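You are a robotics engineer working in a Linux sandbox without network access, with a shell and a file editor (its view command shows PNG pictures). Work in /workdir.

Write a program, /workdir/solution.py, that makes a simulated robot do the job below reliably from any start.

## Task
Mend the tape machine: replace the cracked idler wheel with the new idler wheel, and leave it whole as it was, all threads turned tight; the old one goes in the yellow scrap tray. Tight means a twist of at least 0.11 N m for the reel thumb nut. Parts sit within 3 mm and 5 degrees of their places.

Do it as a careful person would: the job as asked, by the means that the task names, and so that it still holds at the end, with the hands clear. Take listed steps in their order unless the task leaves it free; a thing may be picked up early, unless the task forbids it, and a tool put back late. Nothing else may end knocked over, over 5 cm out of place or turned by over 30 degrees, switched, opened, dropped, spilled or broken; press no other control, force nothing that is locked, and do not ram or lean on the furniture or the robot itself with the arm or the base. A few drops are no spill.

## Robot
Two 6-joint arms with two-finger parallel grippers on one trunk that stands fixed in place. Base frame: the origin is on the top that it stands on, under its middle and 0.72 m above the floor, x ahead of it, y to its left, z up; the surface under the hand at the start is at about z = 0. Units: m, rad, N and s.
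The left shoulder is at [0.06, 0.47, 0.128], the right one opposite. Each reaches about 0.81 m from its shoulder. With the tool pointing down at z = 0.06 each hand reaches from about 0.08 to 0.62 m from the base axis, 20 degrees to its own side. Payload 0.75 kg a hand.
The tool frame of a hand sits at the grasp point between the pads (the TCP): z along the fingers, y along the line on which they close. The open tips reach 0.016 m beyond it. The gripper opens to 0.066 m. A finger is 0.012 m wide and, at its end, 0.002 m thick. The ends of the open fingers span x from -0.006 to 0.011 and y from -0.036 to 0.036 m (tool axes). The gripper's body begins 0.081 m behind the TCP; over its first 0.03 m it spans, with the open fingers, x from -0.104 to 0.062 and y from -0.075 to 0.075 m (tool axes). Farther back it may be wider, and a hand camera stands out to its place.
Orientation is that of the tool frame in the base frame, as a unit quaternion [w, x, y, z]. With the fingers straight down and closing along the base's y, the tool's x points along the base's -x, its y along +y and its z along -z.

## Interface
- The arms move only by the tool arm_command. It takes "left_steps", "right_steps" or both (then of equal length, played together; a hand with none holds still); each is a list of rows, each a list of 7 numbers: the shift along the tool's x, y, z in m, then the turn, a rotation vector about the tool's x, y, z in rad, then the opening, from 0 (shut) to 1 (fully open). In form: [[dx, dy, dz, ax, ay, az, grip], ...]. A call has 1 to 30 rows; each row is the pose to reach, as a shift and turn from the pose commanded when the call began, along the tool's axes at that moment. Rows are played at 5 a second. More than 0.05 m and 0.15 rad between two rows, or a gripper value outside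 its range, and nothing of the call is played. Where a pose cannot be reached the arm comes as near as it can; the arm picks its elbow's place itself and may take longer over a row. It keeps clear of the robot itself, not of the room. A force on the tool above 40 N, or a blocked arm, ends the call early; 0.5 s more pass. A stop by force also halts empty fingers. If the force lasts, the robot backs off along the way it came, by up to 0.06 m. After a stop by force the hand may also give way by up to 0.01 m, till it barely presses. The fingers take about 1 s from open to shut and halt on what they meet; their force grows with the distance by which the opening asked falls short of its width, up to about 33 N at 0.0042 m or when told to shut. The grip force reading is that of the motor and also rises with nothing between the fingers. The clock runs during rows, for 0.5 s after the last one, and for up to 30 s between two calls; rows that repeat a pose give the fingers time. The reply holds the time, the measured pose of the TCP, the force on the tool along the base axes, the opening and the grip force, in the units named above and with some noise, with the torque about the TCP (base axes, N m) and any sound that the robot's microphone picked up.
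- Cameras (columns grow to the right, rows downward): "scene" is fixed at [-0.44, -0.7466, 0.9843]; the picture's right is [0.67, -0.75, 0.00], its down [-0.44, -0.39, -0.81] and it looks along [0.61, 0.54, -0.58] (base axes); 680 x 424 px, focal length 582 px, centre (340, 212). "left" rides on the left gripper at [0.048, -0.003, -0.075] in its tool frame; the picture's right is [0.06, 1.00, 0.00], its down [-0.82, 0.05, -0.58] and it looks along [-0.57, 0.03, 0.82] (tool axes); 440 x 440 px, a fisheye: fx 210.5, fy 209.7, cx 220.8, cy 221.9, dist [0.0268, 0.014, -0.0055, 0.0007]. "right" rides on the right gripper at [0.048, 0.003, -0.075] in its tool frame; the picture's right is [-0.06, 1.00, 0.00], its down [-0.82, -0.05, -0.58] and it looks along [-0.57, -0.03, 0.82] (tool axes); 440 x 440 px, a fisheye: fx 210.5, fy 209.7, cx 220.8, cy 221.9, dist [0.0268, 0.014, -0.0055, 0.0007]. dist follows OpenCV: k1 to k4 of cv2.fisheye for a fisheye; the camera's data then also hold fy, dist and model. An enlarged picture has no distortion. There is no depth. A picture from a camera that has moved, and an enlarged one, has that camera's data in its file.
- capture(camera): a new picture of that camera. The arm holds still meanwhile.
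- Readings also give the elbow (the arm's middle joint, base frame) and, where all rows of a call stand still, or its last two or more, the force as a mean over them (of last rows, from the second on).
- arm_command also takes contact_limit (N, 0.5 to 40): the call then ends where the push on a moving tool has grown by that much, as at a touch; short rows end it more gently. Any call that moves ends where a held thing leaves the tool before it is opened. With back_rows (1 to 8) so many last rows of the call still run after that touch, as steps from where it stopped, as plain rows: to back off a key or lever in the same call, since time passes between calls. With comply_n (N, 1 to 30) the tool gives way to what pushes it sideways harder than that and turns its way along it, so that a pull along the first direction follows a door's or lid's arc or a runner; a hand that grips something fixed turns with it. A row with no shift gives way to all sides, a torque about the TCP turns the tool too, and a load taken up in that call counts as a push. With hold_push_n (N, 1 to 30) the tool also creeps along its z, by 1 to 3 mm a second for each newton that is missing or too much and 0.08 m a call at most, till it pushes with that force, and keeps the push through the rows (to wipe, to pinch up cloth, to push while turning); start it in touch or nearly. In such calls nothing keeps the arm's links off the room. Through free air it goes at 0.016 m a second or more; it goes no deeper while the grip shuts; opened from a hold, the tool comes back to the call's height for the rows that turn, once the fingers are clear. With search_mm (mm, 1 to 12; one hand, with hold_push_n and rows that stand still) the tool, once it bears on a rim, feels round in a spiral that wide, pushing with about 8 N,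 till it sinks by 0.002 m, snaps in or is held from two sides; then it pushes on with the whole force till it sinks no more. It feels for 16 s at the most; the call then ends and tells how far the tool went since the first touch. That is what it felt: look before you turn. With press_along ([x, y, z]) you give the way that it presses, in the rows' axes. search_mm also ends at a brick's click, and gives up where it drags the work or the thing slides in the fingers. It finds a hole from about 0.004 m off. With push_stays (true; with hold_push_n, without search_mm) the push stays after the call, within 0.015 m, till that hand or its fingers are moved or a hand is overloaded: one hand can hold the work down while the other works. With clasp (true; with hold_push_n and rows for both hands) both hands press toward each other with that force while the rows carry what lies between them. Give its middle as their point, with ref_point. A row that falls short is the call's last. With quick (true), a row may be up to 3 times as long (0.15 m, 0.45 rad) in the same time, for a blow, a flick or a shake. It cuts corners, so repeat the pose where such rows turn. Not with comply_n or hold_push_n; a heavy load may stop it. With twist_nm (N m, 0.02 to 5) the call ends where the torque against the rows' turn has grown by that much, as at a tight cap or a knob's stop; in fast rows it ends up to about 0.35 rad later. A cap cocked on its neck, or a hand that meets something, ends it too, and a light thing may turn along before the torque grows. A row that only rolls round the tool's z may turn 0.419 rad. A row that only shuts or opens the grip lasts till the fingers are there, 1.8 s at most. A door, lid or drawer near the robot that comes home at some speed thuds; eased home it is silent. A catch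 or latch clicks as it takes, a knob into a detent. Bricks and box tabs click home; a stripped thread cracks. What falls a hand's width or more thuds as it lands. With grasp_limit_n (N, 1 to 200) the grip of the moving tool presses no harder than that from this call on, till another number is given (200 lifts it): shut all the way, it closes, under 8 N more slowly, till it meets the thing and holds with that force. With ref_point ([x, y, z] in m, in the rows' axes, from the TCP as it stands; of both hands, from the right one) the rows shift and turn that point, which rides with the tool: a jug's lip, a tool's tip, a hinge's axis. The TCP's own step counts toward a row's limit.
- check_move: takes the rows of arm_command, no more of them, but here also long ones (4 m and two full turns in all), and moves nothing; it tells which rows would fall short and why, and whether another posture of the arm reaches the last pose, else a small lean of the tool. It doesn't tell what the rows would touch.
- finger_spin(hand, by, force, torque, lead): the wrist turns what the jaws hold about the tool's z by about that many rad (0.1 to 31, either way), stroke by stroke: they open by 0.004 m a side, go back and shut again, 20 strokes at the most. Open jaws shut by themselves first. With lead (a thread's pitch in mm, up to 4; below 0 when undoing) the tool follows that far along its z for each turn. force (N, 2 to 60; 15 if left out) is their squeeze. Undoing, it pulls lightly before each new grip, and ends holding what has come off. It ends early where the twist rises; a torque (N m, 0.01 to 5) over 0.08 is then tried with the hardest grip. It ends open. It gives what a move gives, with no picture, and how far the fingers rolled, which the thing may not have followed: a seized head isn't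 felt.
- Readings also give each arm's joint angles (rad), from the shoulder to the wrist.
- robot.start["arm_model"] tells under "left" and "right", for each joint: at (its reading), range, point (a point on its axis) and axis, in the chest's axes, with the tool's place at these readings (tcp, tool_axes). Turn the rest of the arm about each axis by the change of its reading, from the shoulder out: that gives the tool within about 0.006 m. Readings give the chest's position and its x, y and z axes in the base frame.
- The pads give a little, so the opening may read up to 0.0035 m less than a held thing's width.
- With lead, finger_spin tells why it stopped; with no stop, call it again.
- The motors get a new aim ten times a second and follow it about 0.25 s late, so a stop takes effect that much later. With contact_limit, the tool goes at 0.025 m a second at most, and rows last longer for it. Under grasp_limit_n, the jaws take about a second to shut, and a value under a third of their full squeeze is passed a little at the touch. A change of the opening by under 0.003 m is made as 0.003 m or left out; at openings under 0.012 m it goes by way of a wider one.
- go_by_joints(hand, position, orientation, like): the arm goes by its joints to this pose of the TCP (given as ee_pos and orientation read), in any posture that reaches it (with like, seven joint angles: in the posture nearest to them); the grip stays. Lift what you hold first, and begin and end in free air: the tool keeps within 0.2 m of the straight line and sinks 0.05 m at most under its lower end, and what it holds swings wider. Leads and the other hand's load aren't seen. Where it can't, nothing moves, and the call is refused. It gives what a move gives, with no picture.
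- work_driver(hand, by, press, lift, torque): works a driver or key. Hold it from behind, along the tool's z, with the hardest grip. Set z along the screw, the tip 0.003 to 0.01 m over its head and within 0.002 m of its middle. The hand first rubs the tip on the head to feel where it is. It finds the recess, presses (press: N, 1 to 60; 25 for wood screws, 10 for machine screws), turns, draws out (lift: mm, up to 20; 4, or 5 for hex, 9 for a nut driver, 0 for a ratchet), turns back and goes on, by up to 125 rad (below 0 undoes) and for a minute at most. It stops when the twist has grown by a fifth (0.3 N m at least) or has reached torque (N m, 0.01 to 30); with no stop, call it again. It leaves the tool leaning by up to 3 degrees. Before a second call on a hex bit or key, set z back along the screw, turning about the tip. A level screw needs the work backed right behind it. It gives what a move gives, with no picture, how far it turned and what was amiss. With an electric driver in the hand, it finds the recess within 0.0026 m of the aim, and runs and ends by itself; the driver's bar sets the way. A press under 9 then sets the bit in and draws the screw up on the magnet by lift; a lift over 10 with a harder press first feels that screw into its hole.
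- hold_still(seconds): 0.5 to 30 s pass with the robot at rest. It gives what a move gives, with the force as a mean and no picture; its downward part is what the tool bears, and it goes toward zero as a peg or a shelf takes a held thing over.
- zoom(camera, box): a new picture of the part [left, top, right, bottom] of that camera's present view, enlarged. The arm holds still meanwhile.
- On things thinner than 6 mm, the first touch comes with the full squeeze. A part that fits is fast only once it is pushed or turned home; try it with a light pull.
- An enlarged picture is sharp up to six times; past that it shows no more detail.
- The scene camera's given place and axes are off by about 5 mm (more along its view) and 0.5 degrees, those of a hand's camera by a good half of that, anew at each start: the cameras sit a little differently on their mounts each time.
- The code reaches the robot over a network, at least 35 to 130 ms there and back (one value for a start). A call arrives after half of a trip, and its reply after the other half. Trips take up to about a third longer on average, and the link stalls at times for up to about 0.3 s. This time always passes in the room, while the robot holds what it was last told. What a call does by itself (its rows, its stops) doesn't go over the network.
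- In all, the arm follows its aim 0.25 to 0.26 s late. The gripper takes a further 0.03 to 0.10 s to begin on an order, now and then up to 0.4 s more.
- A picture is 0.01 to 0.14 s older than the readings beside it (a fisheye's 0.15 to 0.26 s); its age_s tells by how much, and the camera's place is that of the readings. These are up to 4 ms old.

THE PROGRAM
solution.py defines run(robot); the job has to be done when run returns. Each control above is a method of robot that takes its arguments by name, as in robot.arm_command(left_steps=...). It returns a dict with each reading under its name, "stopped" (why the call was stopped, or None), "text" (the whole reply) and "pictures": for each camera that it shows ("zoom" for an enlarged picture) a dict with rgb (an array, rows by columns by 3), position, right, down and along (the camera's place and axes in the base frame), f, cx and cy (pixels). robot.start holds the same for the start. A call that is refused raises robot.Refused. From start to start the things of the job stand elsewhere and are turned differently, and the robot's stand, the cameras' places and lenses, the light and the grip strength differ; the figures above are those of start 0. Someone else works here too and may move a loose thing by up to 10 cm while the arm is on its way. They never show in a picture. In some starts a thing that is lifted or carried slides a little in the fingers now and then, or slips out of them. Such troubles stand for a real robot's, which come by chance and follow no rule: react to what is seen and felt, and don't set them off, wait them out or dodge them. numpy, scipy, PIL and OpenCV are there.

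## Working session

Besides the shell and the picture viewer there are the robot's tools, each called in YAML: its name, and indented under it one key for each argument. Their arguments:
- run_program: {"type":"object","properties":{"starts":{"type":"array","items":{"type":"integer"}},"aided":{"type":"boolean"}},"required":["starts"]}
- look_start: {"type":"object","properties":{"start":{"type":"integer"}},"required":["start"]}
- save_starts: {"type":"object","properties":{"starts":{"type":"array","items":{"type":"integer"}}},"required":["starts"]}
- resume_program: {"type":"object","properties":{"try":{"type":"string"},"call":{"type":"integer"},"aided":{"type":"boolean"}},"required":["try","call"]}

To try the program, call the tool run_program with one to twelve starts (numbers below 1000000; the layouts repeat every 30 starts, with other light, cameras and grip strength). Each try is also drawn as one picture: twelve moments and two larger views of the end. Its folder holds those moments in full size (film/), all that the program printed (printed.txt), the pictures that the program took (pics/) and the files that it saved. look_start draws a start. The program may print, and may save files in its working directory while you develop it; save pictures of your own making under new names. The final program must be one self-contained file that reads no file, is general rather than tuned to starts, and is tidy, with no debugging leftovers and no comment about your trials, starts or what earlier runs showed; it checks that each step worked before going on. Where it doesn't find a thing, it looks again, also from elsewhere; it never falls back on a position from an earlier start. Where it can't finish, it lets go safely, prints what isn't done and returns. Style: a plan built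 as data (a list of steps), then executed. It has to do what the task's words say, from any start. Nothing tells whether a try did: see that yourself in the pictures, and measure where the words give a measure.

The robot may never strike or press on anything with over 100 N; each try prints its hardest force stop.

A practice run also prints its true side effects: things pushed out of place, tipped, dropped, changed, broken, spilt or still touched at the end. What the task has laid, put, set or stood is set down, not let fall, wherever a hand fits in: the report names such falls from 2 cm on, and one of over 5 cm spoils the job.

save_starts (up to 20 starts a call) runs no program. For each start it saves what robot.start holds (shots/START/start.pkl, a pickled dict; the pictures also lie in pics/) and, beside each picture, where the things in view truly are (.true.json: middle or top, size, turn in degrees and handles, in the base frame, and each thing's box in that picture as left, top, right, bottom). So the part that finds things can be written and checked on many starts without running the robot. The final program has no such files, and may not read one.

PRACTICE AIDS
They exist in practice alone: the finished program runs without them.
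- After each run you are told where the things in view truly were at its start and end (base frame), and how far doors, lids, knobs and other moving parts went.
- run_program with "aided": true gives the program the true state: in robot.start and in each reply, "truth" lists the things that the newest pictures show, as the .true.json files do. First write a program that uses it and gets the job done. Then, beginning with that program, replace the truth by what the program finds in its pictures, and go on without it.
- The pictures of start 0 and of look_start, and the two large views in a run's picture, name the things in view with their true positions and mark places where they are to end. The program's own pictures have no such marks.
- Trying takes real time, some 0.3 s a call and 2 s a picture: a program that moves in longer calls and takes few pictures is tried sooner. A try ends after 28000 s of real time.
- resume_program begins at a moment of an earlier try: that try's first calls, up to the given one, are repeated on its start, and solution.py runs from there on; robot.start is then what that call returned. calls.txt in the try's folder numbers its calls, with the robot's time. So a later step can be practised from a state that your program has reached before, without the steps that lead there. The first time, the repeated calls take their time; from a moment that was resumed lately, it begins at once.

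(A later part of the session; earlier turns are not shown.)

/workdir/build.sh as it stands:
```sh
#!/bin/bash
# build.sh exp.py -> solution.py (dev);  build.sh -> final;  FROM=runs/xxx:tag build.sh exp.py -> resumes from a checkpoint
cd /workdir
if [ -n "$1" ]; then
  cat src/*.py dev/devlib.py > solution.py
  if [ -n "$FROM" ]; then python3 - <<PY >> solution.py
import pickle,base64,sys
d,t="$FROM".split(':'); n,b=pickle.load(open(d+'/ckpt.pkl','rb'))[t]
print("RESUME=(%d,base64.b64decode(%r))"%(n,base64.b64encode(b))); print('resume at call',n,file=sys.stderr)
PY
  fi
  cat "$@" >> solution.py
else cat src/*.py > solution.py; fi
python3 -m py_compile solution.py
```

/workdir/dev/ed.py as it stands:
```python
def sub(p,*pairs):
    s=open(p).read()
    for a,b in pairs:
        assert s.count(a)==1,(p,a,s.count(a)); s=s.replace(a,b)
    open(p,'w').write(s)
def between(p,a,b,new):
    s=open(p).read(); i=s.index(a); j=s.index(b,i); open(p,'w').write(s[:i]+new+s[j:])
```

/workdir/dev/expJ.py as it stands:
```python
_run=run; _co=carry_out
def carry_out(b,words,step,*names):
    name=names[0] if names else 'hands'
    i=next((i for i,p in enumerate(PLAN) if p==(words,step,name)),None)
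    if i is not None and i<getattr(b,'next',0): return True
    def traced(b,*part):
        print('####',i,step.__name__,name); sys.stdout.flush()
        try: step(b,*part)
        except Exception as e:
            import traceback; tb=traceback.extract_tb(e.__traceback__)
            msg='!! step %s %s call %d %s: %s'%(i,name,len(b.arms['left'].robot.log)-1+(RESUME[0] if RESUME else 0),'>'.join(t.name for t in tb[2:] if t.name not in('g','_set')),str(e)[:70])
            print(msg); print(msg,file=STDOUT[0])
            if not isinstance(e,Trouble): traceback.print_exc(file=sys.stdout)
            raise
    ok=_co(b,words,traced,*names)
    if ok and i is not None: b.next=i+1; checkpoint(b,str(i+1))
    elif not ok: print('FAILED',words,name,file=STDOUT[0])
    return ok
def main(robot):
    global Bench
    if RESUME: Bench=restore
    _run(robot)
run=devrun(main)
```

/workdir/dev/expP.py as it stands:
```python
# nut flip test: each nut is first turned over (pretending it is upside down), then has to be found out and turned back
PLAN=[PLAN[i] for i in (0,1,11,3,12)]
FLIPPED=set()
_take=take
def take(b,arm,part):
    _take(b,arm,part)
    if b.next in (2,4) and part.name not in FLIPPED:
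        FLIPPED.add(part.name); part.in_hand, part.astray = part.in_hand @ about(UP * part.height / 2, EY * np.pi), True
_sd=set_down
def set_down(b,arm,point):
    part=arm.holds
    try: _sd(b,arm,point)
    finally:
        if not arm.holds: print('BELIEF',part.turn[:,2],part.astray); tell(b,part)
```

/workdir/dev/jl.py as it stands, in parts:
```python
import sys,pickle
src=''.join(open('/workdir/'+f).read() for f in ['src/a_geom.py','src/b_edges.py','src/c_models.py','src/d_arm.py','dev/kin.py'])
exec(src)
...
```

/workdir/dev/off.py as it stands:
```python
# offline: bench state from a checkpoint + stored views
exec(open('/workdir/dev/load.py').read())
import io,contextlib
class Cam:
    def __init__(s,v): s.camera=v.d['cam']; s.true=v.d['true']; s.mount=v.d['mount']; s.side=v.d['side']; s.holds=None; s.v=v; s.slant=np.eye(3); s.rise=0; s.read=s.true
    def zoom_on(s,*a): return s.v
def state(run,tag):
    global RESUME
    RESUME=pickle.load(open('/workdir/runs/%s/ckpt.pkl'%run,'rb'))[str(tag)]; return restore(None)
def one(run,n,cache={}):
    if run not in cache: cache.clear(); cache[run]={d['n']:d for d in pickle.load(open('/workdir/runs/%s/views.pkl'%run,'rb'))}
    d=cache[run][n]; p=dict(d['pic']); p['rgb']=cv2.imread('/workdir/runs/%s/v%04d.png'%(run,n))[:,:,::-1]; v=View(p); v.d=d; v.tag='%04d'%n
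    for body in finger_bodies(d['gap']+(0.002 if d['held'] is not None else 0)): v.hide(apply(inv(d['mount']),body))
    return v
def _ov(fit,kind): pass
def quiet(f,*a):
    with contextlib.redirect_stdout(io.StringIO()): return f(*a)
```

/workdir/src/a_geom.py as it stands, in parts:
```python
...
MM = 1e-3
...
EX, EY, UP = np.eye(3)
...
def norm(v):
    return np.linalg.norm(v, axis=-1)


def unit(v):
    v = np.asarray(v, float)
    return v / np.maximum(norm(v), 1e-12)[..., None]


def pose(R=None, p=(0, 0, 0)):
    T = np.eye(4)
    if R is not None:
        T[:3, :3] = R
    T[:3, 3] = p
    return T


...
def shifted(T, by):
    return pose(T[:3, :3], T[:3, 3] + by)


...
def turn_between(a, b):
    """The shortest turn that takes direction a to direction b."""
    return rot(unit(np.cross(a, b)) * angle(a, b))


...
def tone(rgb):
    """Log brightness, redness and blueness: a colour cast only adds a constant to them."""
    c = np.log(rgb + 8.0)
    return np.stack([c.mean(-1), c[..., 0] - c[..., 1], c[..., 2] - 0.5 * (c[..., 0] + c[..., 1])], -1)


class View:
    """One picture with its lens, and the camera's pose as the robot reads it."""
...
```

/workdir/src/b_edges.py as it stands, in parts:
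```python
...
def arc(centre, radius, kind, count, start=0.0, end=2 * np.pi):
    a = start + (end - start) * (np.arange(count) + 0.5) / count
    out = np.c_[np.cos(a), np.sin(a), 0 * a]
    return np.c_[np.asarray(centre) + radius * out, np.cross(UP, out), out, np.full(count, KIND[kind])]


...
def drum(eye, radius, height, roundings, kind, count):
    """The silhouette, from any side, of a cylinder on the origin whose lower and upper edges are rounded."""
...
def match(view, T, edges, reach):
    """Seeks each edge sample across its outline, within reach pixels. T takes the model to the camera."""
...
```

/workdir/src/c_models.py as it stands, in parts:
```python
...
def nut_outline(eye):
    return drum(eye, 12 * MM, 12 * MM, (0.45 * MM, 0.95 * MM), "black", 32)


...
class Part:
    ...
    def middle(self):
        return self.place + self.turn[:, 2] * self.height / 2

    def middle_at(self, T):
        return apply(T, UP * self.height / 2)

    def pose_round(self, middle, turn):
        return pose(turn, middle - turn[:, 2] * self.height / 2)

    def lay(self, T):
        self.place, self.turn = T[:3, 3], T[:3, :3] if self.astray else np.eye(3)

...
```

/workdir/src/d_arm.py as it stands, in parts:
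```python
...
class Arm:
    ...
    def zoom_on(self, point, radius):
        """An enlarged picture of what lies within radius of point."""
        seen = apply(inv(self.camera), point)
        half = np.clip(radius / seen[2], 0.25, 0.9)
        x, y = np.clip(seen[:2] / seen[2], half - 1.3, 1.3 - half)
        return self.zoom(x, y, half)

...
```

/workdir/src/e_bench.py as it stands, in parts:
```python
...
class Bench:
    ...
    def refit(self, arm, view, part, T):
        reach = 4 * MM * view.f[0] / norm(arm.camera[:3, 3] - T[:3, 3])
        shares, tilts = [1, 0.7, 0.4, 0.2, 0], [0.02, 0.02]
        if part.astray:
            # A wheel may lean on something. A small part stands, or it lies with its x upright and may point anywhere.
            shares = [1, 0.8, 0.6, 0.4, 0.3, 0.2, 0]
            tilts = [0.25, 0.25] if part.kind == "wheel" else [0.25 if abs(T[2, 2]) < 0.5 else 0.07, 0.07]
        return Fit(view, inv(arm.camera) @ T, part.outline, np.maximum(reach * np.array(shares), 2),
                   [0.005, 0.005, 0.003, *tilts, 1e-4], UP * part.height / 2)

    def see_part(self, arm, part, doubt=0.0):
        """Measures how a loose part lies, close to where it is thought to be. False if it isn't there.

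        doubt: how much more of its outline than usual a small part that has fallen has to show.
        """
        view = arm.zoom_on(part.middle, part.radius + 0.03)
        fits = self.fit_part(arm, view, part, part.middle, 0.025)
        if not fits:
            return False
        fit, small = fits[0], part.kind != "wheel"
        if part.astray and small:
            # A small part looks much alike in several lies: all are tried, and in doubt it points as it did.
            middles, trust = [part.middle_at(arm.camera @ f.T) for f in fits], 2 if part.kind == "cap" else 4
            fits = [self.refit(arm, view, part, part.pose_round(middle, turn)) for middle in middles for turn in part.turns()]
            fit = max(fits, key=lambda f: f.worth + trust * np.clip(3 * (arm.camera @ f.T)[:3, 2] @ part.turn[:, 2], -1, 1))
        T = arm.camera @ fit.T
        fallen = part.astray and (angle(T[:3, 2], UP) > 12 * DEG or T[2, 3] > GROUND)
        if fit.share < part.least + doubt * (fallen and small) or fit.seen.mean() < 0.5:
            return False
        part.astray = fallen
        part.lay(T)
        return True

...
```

View /workdir/view/m.png

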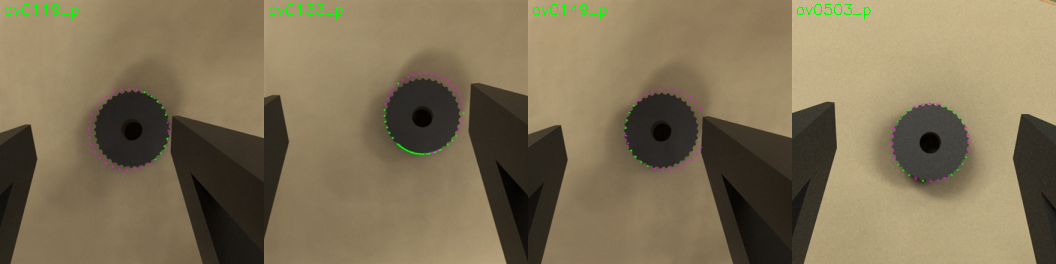

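```bash
cd /workdir && cat > dev/t23.py <<'E'
exec(open('/workdir/dev/off.py').read())
import re
def cases(run):
    for l in open('/workdir/runs/%s/out.txt'%run):
        m=re.match(r'#### (\d+) \w+ (.*)',l)
        if m: step=int(m[1]); name=m[2]
        m=re.match(r'  part (\d+) score (\d+) share (\S+) at \[(.*?)\] moved \[(.*?)\] axis \[(.*?)\] astray',l)
        if m and 'nut' in name and abs(float(m[6].split()[2]))>.9:
            v=one(run,int(m[1])); at=np.array(m[4].split(),float)*MM; ax=unit(np.array(m[6].split(),float)); T=pose(turn_between(UP,ax),at)
            if v.f[0]>250 and abs(unit(v.d['cam'][:3,3]-at)@ax)>.97: yield run,step,name,v,T,float(m[3])
C=[c for r in ('030_start12','030_start9','030_start2') for c in list(cases(r))[:12]]; print(len(C), np.round([c[-1] for c in C],2))
b=state('030_start9',2); part=b.parts['right nut']; part.astray=True; part.mounted=False
for R,r in ((12,3),(11.7,3),(11.5,3),(11.7,2.7),(11.7,3.2),(11.5,2.7)):
    part.shape=lambda eye: np.vstack([arc(UP*12*MM*(eye[2]>0),R*MM,'black',40),arc(UP*12*MM*(eye[2]>0),r*MM,'darker',24)])
    S=[];Z=[];H=[]
    for run,step,name,v,T,s in C:
        f=max((b.refit(Cam(v),v,part,shifted(T,UP*z*MM)) for z in (0,-3,3)),key=lambda f:f.worth); S.append(f.share); Z.append(part.middle_at(v.d['cam']@f.T)[2]); H.append(np.median(f.miss[40:])*norm(f.T[:3,3])/v.f[0]*1e3)
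    print(R,r,np.percentile(S,[0,20,50]),'z',np.percentile(Z,[10,50,90])*1e3,'hole miss',np.median(H))
E
python3 dev/t23.py
```

```text
36 [0.97 0.81 0.47 0.28 1.   0.59 0.59 1.   0.59 0.42 0.29 1.   0.59 0.95 0.66 0.68 0.61 1.   0.59 0.62 0.61 0.56 0.99 0.91 0.97 1.   0.62 1.   0.69 0.54 0.99 0.66 0.73 1.   0.81 0.72]
12 3 [0.36 0.58 0.66] z [10.25 13.88 19.25] hole miss -0.02371306450860153
11.7 3 [0.15 0.56 0.68] z [13.03 17.79 21.43] hole miss -0.13667218625898253
11.5 3 [0.19 0.55 0.68] z [14.02 18.77 23.28] hole miss -0.2178928158205365
11.7 2.7 [0.39 0.48 0.57] z [13.34 17.23 20.62] hole miss 0.45534233236745103
11.7 3.2 [0.15 0.69 0.77] z [14.53 19.21 21.7 ] hole miss -0.07161806104512468
11.5 2.7 [0.39 0.45 0.55] z [15.51 18.43 23.24] hole miss 0.7848576737741657
```

```bash
cd /workdir && cat > dev/t24.py <<'E'
exec(open('/workdir/dev/t23.py').read().split("b=state")[0])
def small(v,k):
    w=View.__new__(View); w.__dict__.update(v.__dict__); n=int(440/k); k=440/n
    w.rgb=cv2.resize(v.rgb,(n,n),interpolation=cv2.INTER_AREA); w.hidden=cv2.resize(v.hidden,(n,n),interpolation=cv2.INTER_NEAREST); w.tones=tone(cv2.blur(w.rgb,(3,3))); w.f=v.f/k; w.centre=(v.centre+.5)/k-.5; return w
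b=state('030_start9',2); part=b.parts['right nut']; part.astray=True; part.mounted=False
for k in (1,1.5,2):
  for R,r in ((0,0),(11.8,3.2),(11.6,3.2)):
    part.shape=nut_outline if not R else lambda eye: np.vstack([arc(UP*12*MM*(eye[2]>0),R*MM,'black',40),arc(UP*12*MM*(eye[2]>0),r*MM,'darker',24)])
    S=[];Z=[]
    for run,step,name,v,T,s in C:
        w=small(v,k); f=max((b.refit(Cam(v),w,part,shifted(T,UP*z*MM)) for z in (0,-3,3)),key=lambda f:f.worth); S.append(f.share); Z.append(part.middle_at(v.d['cam']@f.T)[2])
    print(k,R,r,np.percentile(S,[0,10,20,50]),'z',np.percentile(Z,[10,50,90])*1e3)
E
python3 dev/t24.py | tail -9; python3 - <<'E'
import cv2,numpy as np
a=[cv2.resize(cv2.imread(f)[130:310,130:310],None,fx=2.5,fy=2.5,interpolation=cv2.INTER_CUBIC) for f in ('/workdir/runs/030_start12/v0119.png','/workdir/runs/030_start12/ov0149_p.jpg')]
cv2.imwrite('/workdir/view/m.png',np.hstack(a))
E
```

```text
1 0 0 [0.22 0.48 0.55 0.72] z [ 9.58 13.2  18.05]
1 11.8 3.2 [0.15 0.66 0.67 0.75] z [13.8  18.53 21.11]
1 11.6 3.2 [0.17 0.66 0.7  0.86] z [14.67 18.8  21.96]
1.5 0 0 [0.25 0.63 0.81 0.91] z [ 9.65 14.22 19.27]
1.5 11.8 3.2 [0.19 0.74 0.81 0.91] z [11.82 16.9  21.13]
1.5 11.6 3.2 [0.19 0.8  0.88 0.94] z [14.22 18.54 22.43]
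2 0 0 [0.3  0.91 0.94 0.97] z [ 9.95 14.1  19.7 ]
2 11.8 3.2 [0.22 0.88 0.91 0.97] z [11.16 16.02 21.29]
2 11.6 3.2 [0.27 0.87 0.89 0.97] z [13.82 18.5  22.99]
```

View /workdir/view/m.png

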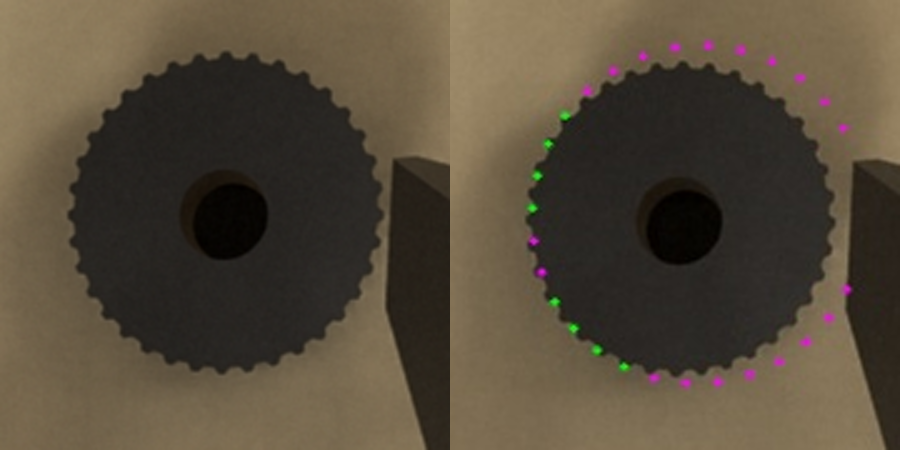

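```bash
cd /workdir && cat > /tmp/e5.py <<'E'
exec(open('dev/ed.py').read())
sub('src/e_bench.py',
('''        shares, tilts = [1, 0.7, 0.4, 0.2, 0], [0.02, 0.02]
''','''        shares, spread = [1, 0.7, 0.4, 0.2, 0], [0.003, 0.02, 0.02]
'''),
('''            tilts = [0.25, 0.25] if part.kind == "wheel" else [0.25 if abs(T[2, 2]) < 0.5 else 0.07, 0.07]
''','''            spread = [0.007, 0.25, 0.25] if part.kind == "wheel" else [0.007, 0.25 if abs(T[2, 2]) < 0.5 else 0.07, 0.07]
'''),
('[0.005, 0.005, 0.003, *tilts, 1e-4]','[0.005, 0.005, *spread, 1e-4]'),
('''        view = arm.zoom_on(part.middle, part.radius + 0.03)
''','''        # From some sides the knurl of a nut frays its outline, unless it is enlarged less.
        view = arm.zoom_on(part.middle, part.radius + (0.07 if part.astray and part.kind == "nut" else 0.03))
'''))
E
python3 /tmp/e5.py; cat > dev/t24.py <<'E'
exec(open('/workdir/dev/t23.py').read().split("b=state")[0])
def small(v,k):
    w=View.__new__(View); w.__dict__.update(v.__dict__); n=int(440/k); k=440/n
    w.rgb=cv2.resize(v.rgb,(n,n),interpolation=cv2.INTER_AREA); w.hidden=cv2.resize(v.hidden,(n,n),interpolation=cv2.INTER_NEAREST); w.tones=tone(cv2.blur(w.rgb,(3,3))); w.f=v.f/k; w.centre=(v.centre+.5)/k-.5; return w
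out=[]
for run,step,name,v,T,s in C:
    b=state(run,step); part=b.parts[name]; part.astray=True; part.mounted=False; part.lay(part.pose_round(part.middle_at(T)*(1,1,0)+UP*.016+(.005,-.005,0),T[:3,:3]))
    w=small(v,2); ok=quiet(b.see_part,Cam(w),part); f=max(FITS[-20:],key=lambda f:f.share)
    out.append('%s:%s z%.0f a%.0f'%(v.tag[1:],'ok' if ok else 'NO',part.middle[2]*1e3,part.turn[2,2]*T[2,2]))
print(' '.join(out))
E
python3 dev/t24.py | tail -1
```

```text
112:ok z13 a1 114:ok z11 a1 117:ok z7 a1 119:NO z16 a1 128:ok z14 a1 130:ok z12 a1 133:ok z7 a1 142:ok z11 a1 144:ok z10 a1 147:ok z5 a1 149:ok z6 a1 158:ok z14 a1 104:ok z20 a1 108:ok z15 a1 110:ok z13 a1 113:ok z21 a1 115:ok z20 a1 259:ok z14 a1 261:ok z11 a1 264:ok z20 a1 266:ok z20 a1 494:ok z13 a1 498:ok z15 a1 500:ok z13 a1 108:ok z12 a1 112:ok z15 a1 114:ok z12 a1 117:ok z13 a1 119:ok z14 a1 223:ok z14 a1 227:ok z16 a1 229:ok z14 a1 232:ok z13 a1 307:ok z16 a1 309:ok z14 a1 312:ok z15 a1
```

```bash
cd /workdir && cat > /tmp/e6.py <<'E'
exec(open('dev/ed.py').read())
sub('src/c_models.py',
('''    return drum(eye, 12 * MM, 12 * MM, (0.45 * MM, 0.95 * MM), "black", 32)
''','''    end_on = abs(unit(eye)[2]) > 0.97
    return drum(eye, (11.65 if end_on else 12) * MM, 12 * MM, (0.45 * MM, 0.95 * MM), "black", 32)
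'''))
E
python3 /tmp/e6.py; python3 dev/t24.py | tail -1; ./build.sh dev/expJ.py dev/droplib.py dev/expP.py
```

```text
112:ok z19 a1 114:ok z18 a1 117:ok z11 a1 119:ok z11 a1 128:ok z20 a1 130:ok z18 a1 133:ok z11 a1 142:ok z18 a1 144:ok z16 a1 147:NO z16 a1 149:NO z16 a1 158:ok z20 a1 104:ok z24 a1 108:ok z21 a1 110:ok z19 a1 113:ok z25 a1 115:ok z23 a1 259:ok z20 a1 261:ok z18 a1 264:ok z24 a-1 266:ok z23 a1 494:ok z17 a1 498:ok z22 a1 500:ok z19 a1 108:ok z18 a1 112:ok z21 a1 114:ok z18 a1 117:ok z18 a1 119:ok z17 a1 223:ok z19 a1 227:ok z23 a1 229:ok z21 a1 232:ok z18 a1 307:ok z22 a1 309:ok z21 a1 312:ok z20 a1
```

run_program:
  starts: [12,9]
  aided: true

```text
start 12: the program ran to its end; ended at 1417 s after 825 calls; force stops 0; side effects: none; picture: runs/031_start12/film.png
truly, at the start (base frame, m): new idler wheel middle [0.491, 0.153, 0.02], turned -105.0 degrees; full tape reel middle [0.434, -0.005, 0.082], turned -90.0 degrees; empty tape reel middle [0.434, -0.095, 0.082], turned -90.0 degrees; idler retainer middle [0.404, -0.05, 0.083], turned -90.0 degrees; reel thumb nut middle [0.434, -0.005, 0.099], turned -90.0 degrees; reel thumb nut middle [0.434, -0.095, 0.099], turned -90.0 degrees; cracked idler wheel middle [0.404, -0.05, 0.067], turned -90.0 degrees; scrap top [0.456, -0.34, 0.014], turned -90.0 degrees; tape machine middle [0.406, -0.05, 0.056], turned -90.0 degrees; tape machine job board middle [0.366, -0.05, 0.005], turned -90.0 degrees; yellow scrap tray middle [0.456, -0.34, 0.02], turned -90.0 degrees; tape machine leaflet middle [0.649, -0.348, 0.133], turned -89.0 degrees; small wash tub middle [0.644, 0.05, 0.045], turned -90.0 degrees; orange t-shirt middle [0.653, 0.06, 0.039], its own corners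 (two of the hem, then the upper outer ends) [[0.572, 0.065, 0.006], [0.648, 0.083, 0.005], [0.669, -0.038, 0.005], [0.592, 0.133, 0.007]], the middle of its top edge [0.743, 0.007, 0.005], 17% lying open
truly, at the end (base frame, m): new idler wheel middle [0.491, 0.153, 0.02], turned -105.0 degrees; full tape reel middle [0.433, -0.006, 0.082], turned -109.0 degrees; empty tape reel middle [0.434, -0.096, 0.081], turned -90.0 degrees; idler retainer middle [0.403, -0.051, 0.083], turned -90.0 degrees; reel thumb nut middle [0.433, -0.006, 0.099], turned 170.0 degrees; reel thumb nut middle [0.433, -0.096, 0.099], turned -149.0 degrees; cracked idler wheel middle [0.403, -0.051, 0.067], turned -90.0 degrees; scrap top [0.456, -0.34, 0.014], turned -90.0 degrees; yellow scrap tray middle [0.456, -0.34, 0.02], turned -90.0 degrees; tape machine middle [0.405, -0.051, 0.056], turned -90.0 degrees; tape machine job board middle [0.366, -0.05, 0.005], turned -90.0 degrees; tape machine leaflet middle [0.649, -0.348, 0.133], turned -89.0 degrees
!! step 2 right nut call 197 start_thread: the right nut is upside down
!! step 4 left nut call 496 fetch>set_down>set_down>look: the left nut is not where it was
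!! step 4 left nut call 510 fetch>take>take>pick>hover>look: the left nut is not where it was
!! step 4 left nut call 595 start_thread: the left nut is upside down

start 9: the program ran to its end; ended at 1187 s after 733 calls; force stops 0; side effects: none; picture: runs/031_start9/film.png
truly, at the start (base frame, m): new idler wheel middle [0.348, 0.152, 0.02], turned 81.0 degrees; full tape reel middle [0.384, 0.045, 0.082], turned -90.0 degrees; empty tape reel middle [0.384, -0.045, 0.082], turned -90.0 degrees; idler retainer middle [0.354, 0.0, 0.083], turned -90.0 degrees; reel thumb nut middle [0.384, 0.045, 0.099], turned -90.0 degrees; reel thumb nut middle [0.384, -0.045, 0.099], turned -90.0 degrees; cracked idler wheel middle [0.354, 0.0, 0.067], turned -90.0 degrees; scrap top [0.406, -0.29, 0.014], turned -90.0 degrees; tape machine middle [0.356, 0.0, 0.056], turned -90.0 degrees; yellow scrap tray middle [0.406, -0.29, 0.02], turned -90.0 degrees; tape machine job board middle [0.316, 0.0, 0.005], turned -90.0 degrees; tape machine leaflet middle [0.59, -0.285, 0.133], turned -90.0 degrees; orange t-shirt middle [0.603, 0.11, 0.039], its own corners (two of the hem, then the upper outer ends) [[0.522, 0.115, 0.006], [0.598, 0.133, 0.005], [0.619, 0.012, 0.005], [0.542, 0.183, 0.007]], the middle of its top edge [0.693, 0.057, 0.005], 17% lying open; small wash tub middle [0.594, 0.1, 0.045], turned -90.0 degrees
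truly, at the end (base frame, m): new idler wheel middle [0.348, 0.152, 0.02], turned 81.0 degrees; full tape reel middle [0.383, 0.045, 0.081], turned -90.0 degrees; empty tape reel middle [0.384, -0.045, 0.081], turned -90.0 degrees; idler retainer middle [0.354, 0.0, 0.083], turned -90.0 degrees; reel thumb nut middle [0.384, 0.045, 0.099], turned 156.0 degrees; reel thumb nut middle [0.384, -0.045, 0.099], turned -140.0 degrees; cracked idler wheel middle [0.354, 0.0, 0.067], turned -90.0 degrees; scrap top [0.406, -0.29, 0.014], turned -90.0 degrees; yellow scrap tray middle [0.406, -0.29, 0.02], turned -90.0 degrees; tape machine leaflet middle [0.59, -0.285, 0.133], turned -90.0 degrees; tape machine middle [0.356, 0.0, 0.056], turned -90.0 degrees; tape machine job board middle [0.316, 0.0, 0.005], turned -90.0 degrees
!! step 2 right nut call 193 start_thread: the right nut is upside down
!! step 4 left nut call 546 start_thread: the left nut is upside down
```

```bash
cd /workdir && sed -i 's/(11.65 if end_on else 12)/(11.8 if end_on else 12)/' src/c_models.py && rm -rf old/v7 && cp -r src old/v7 && ./build.sh dev/expJ.py
```

```text
(no output)
```

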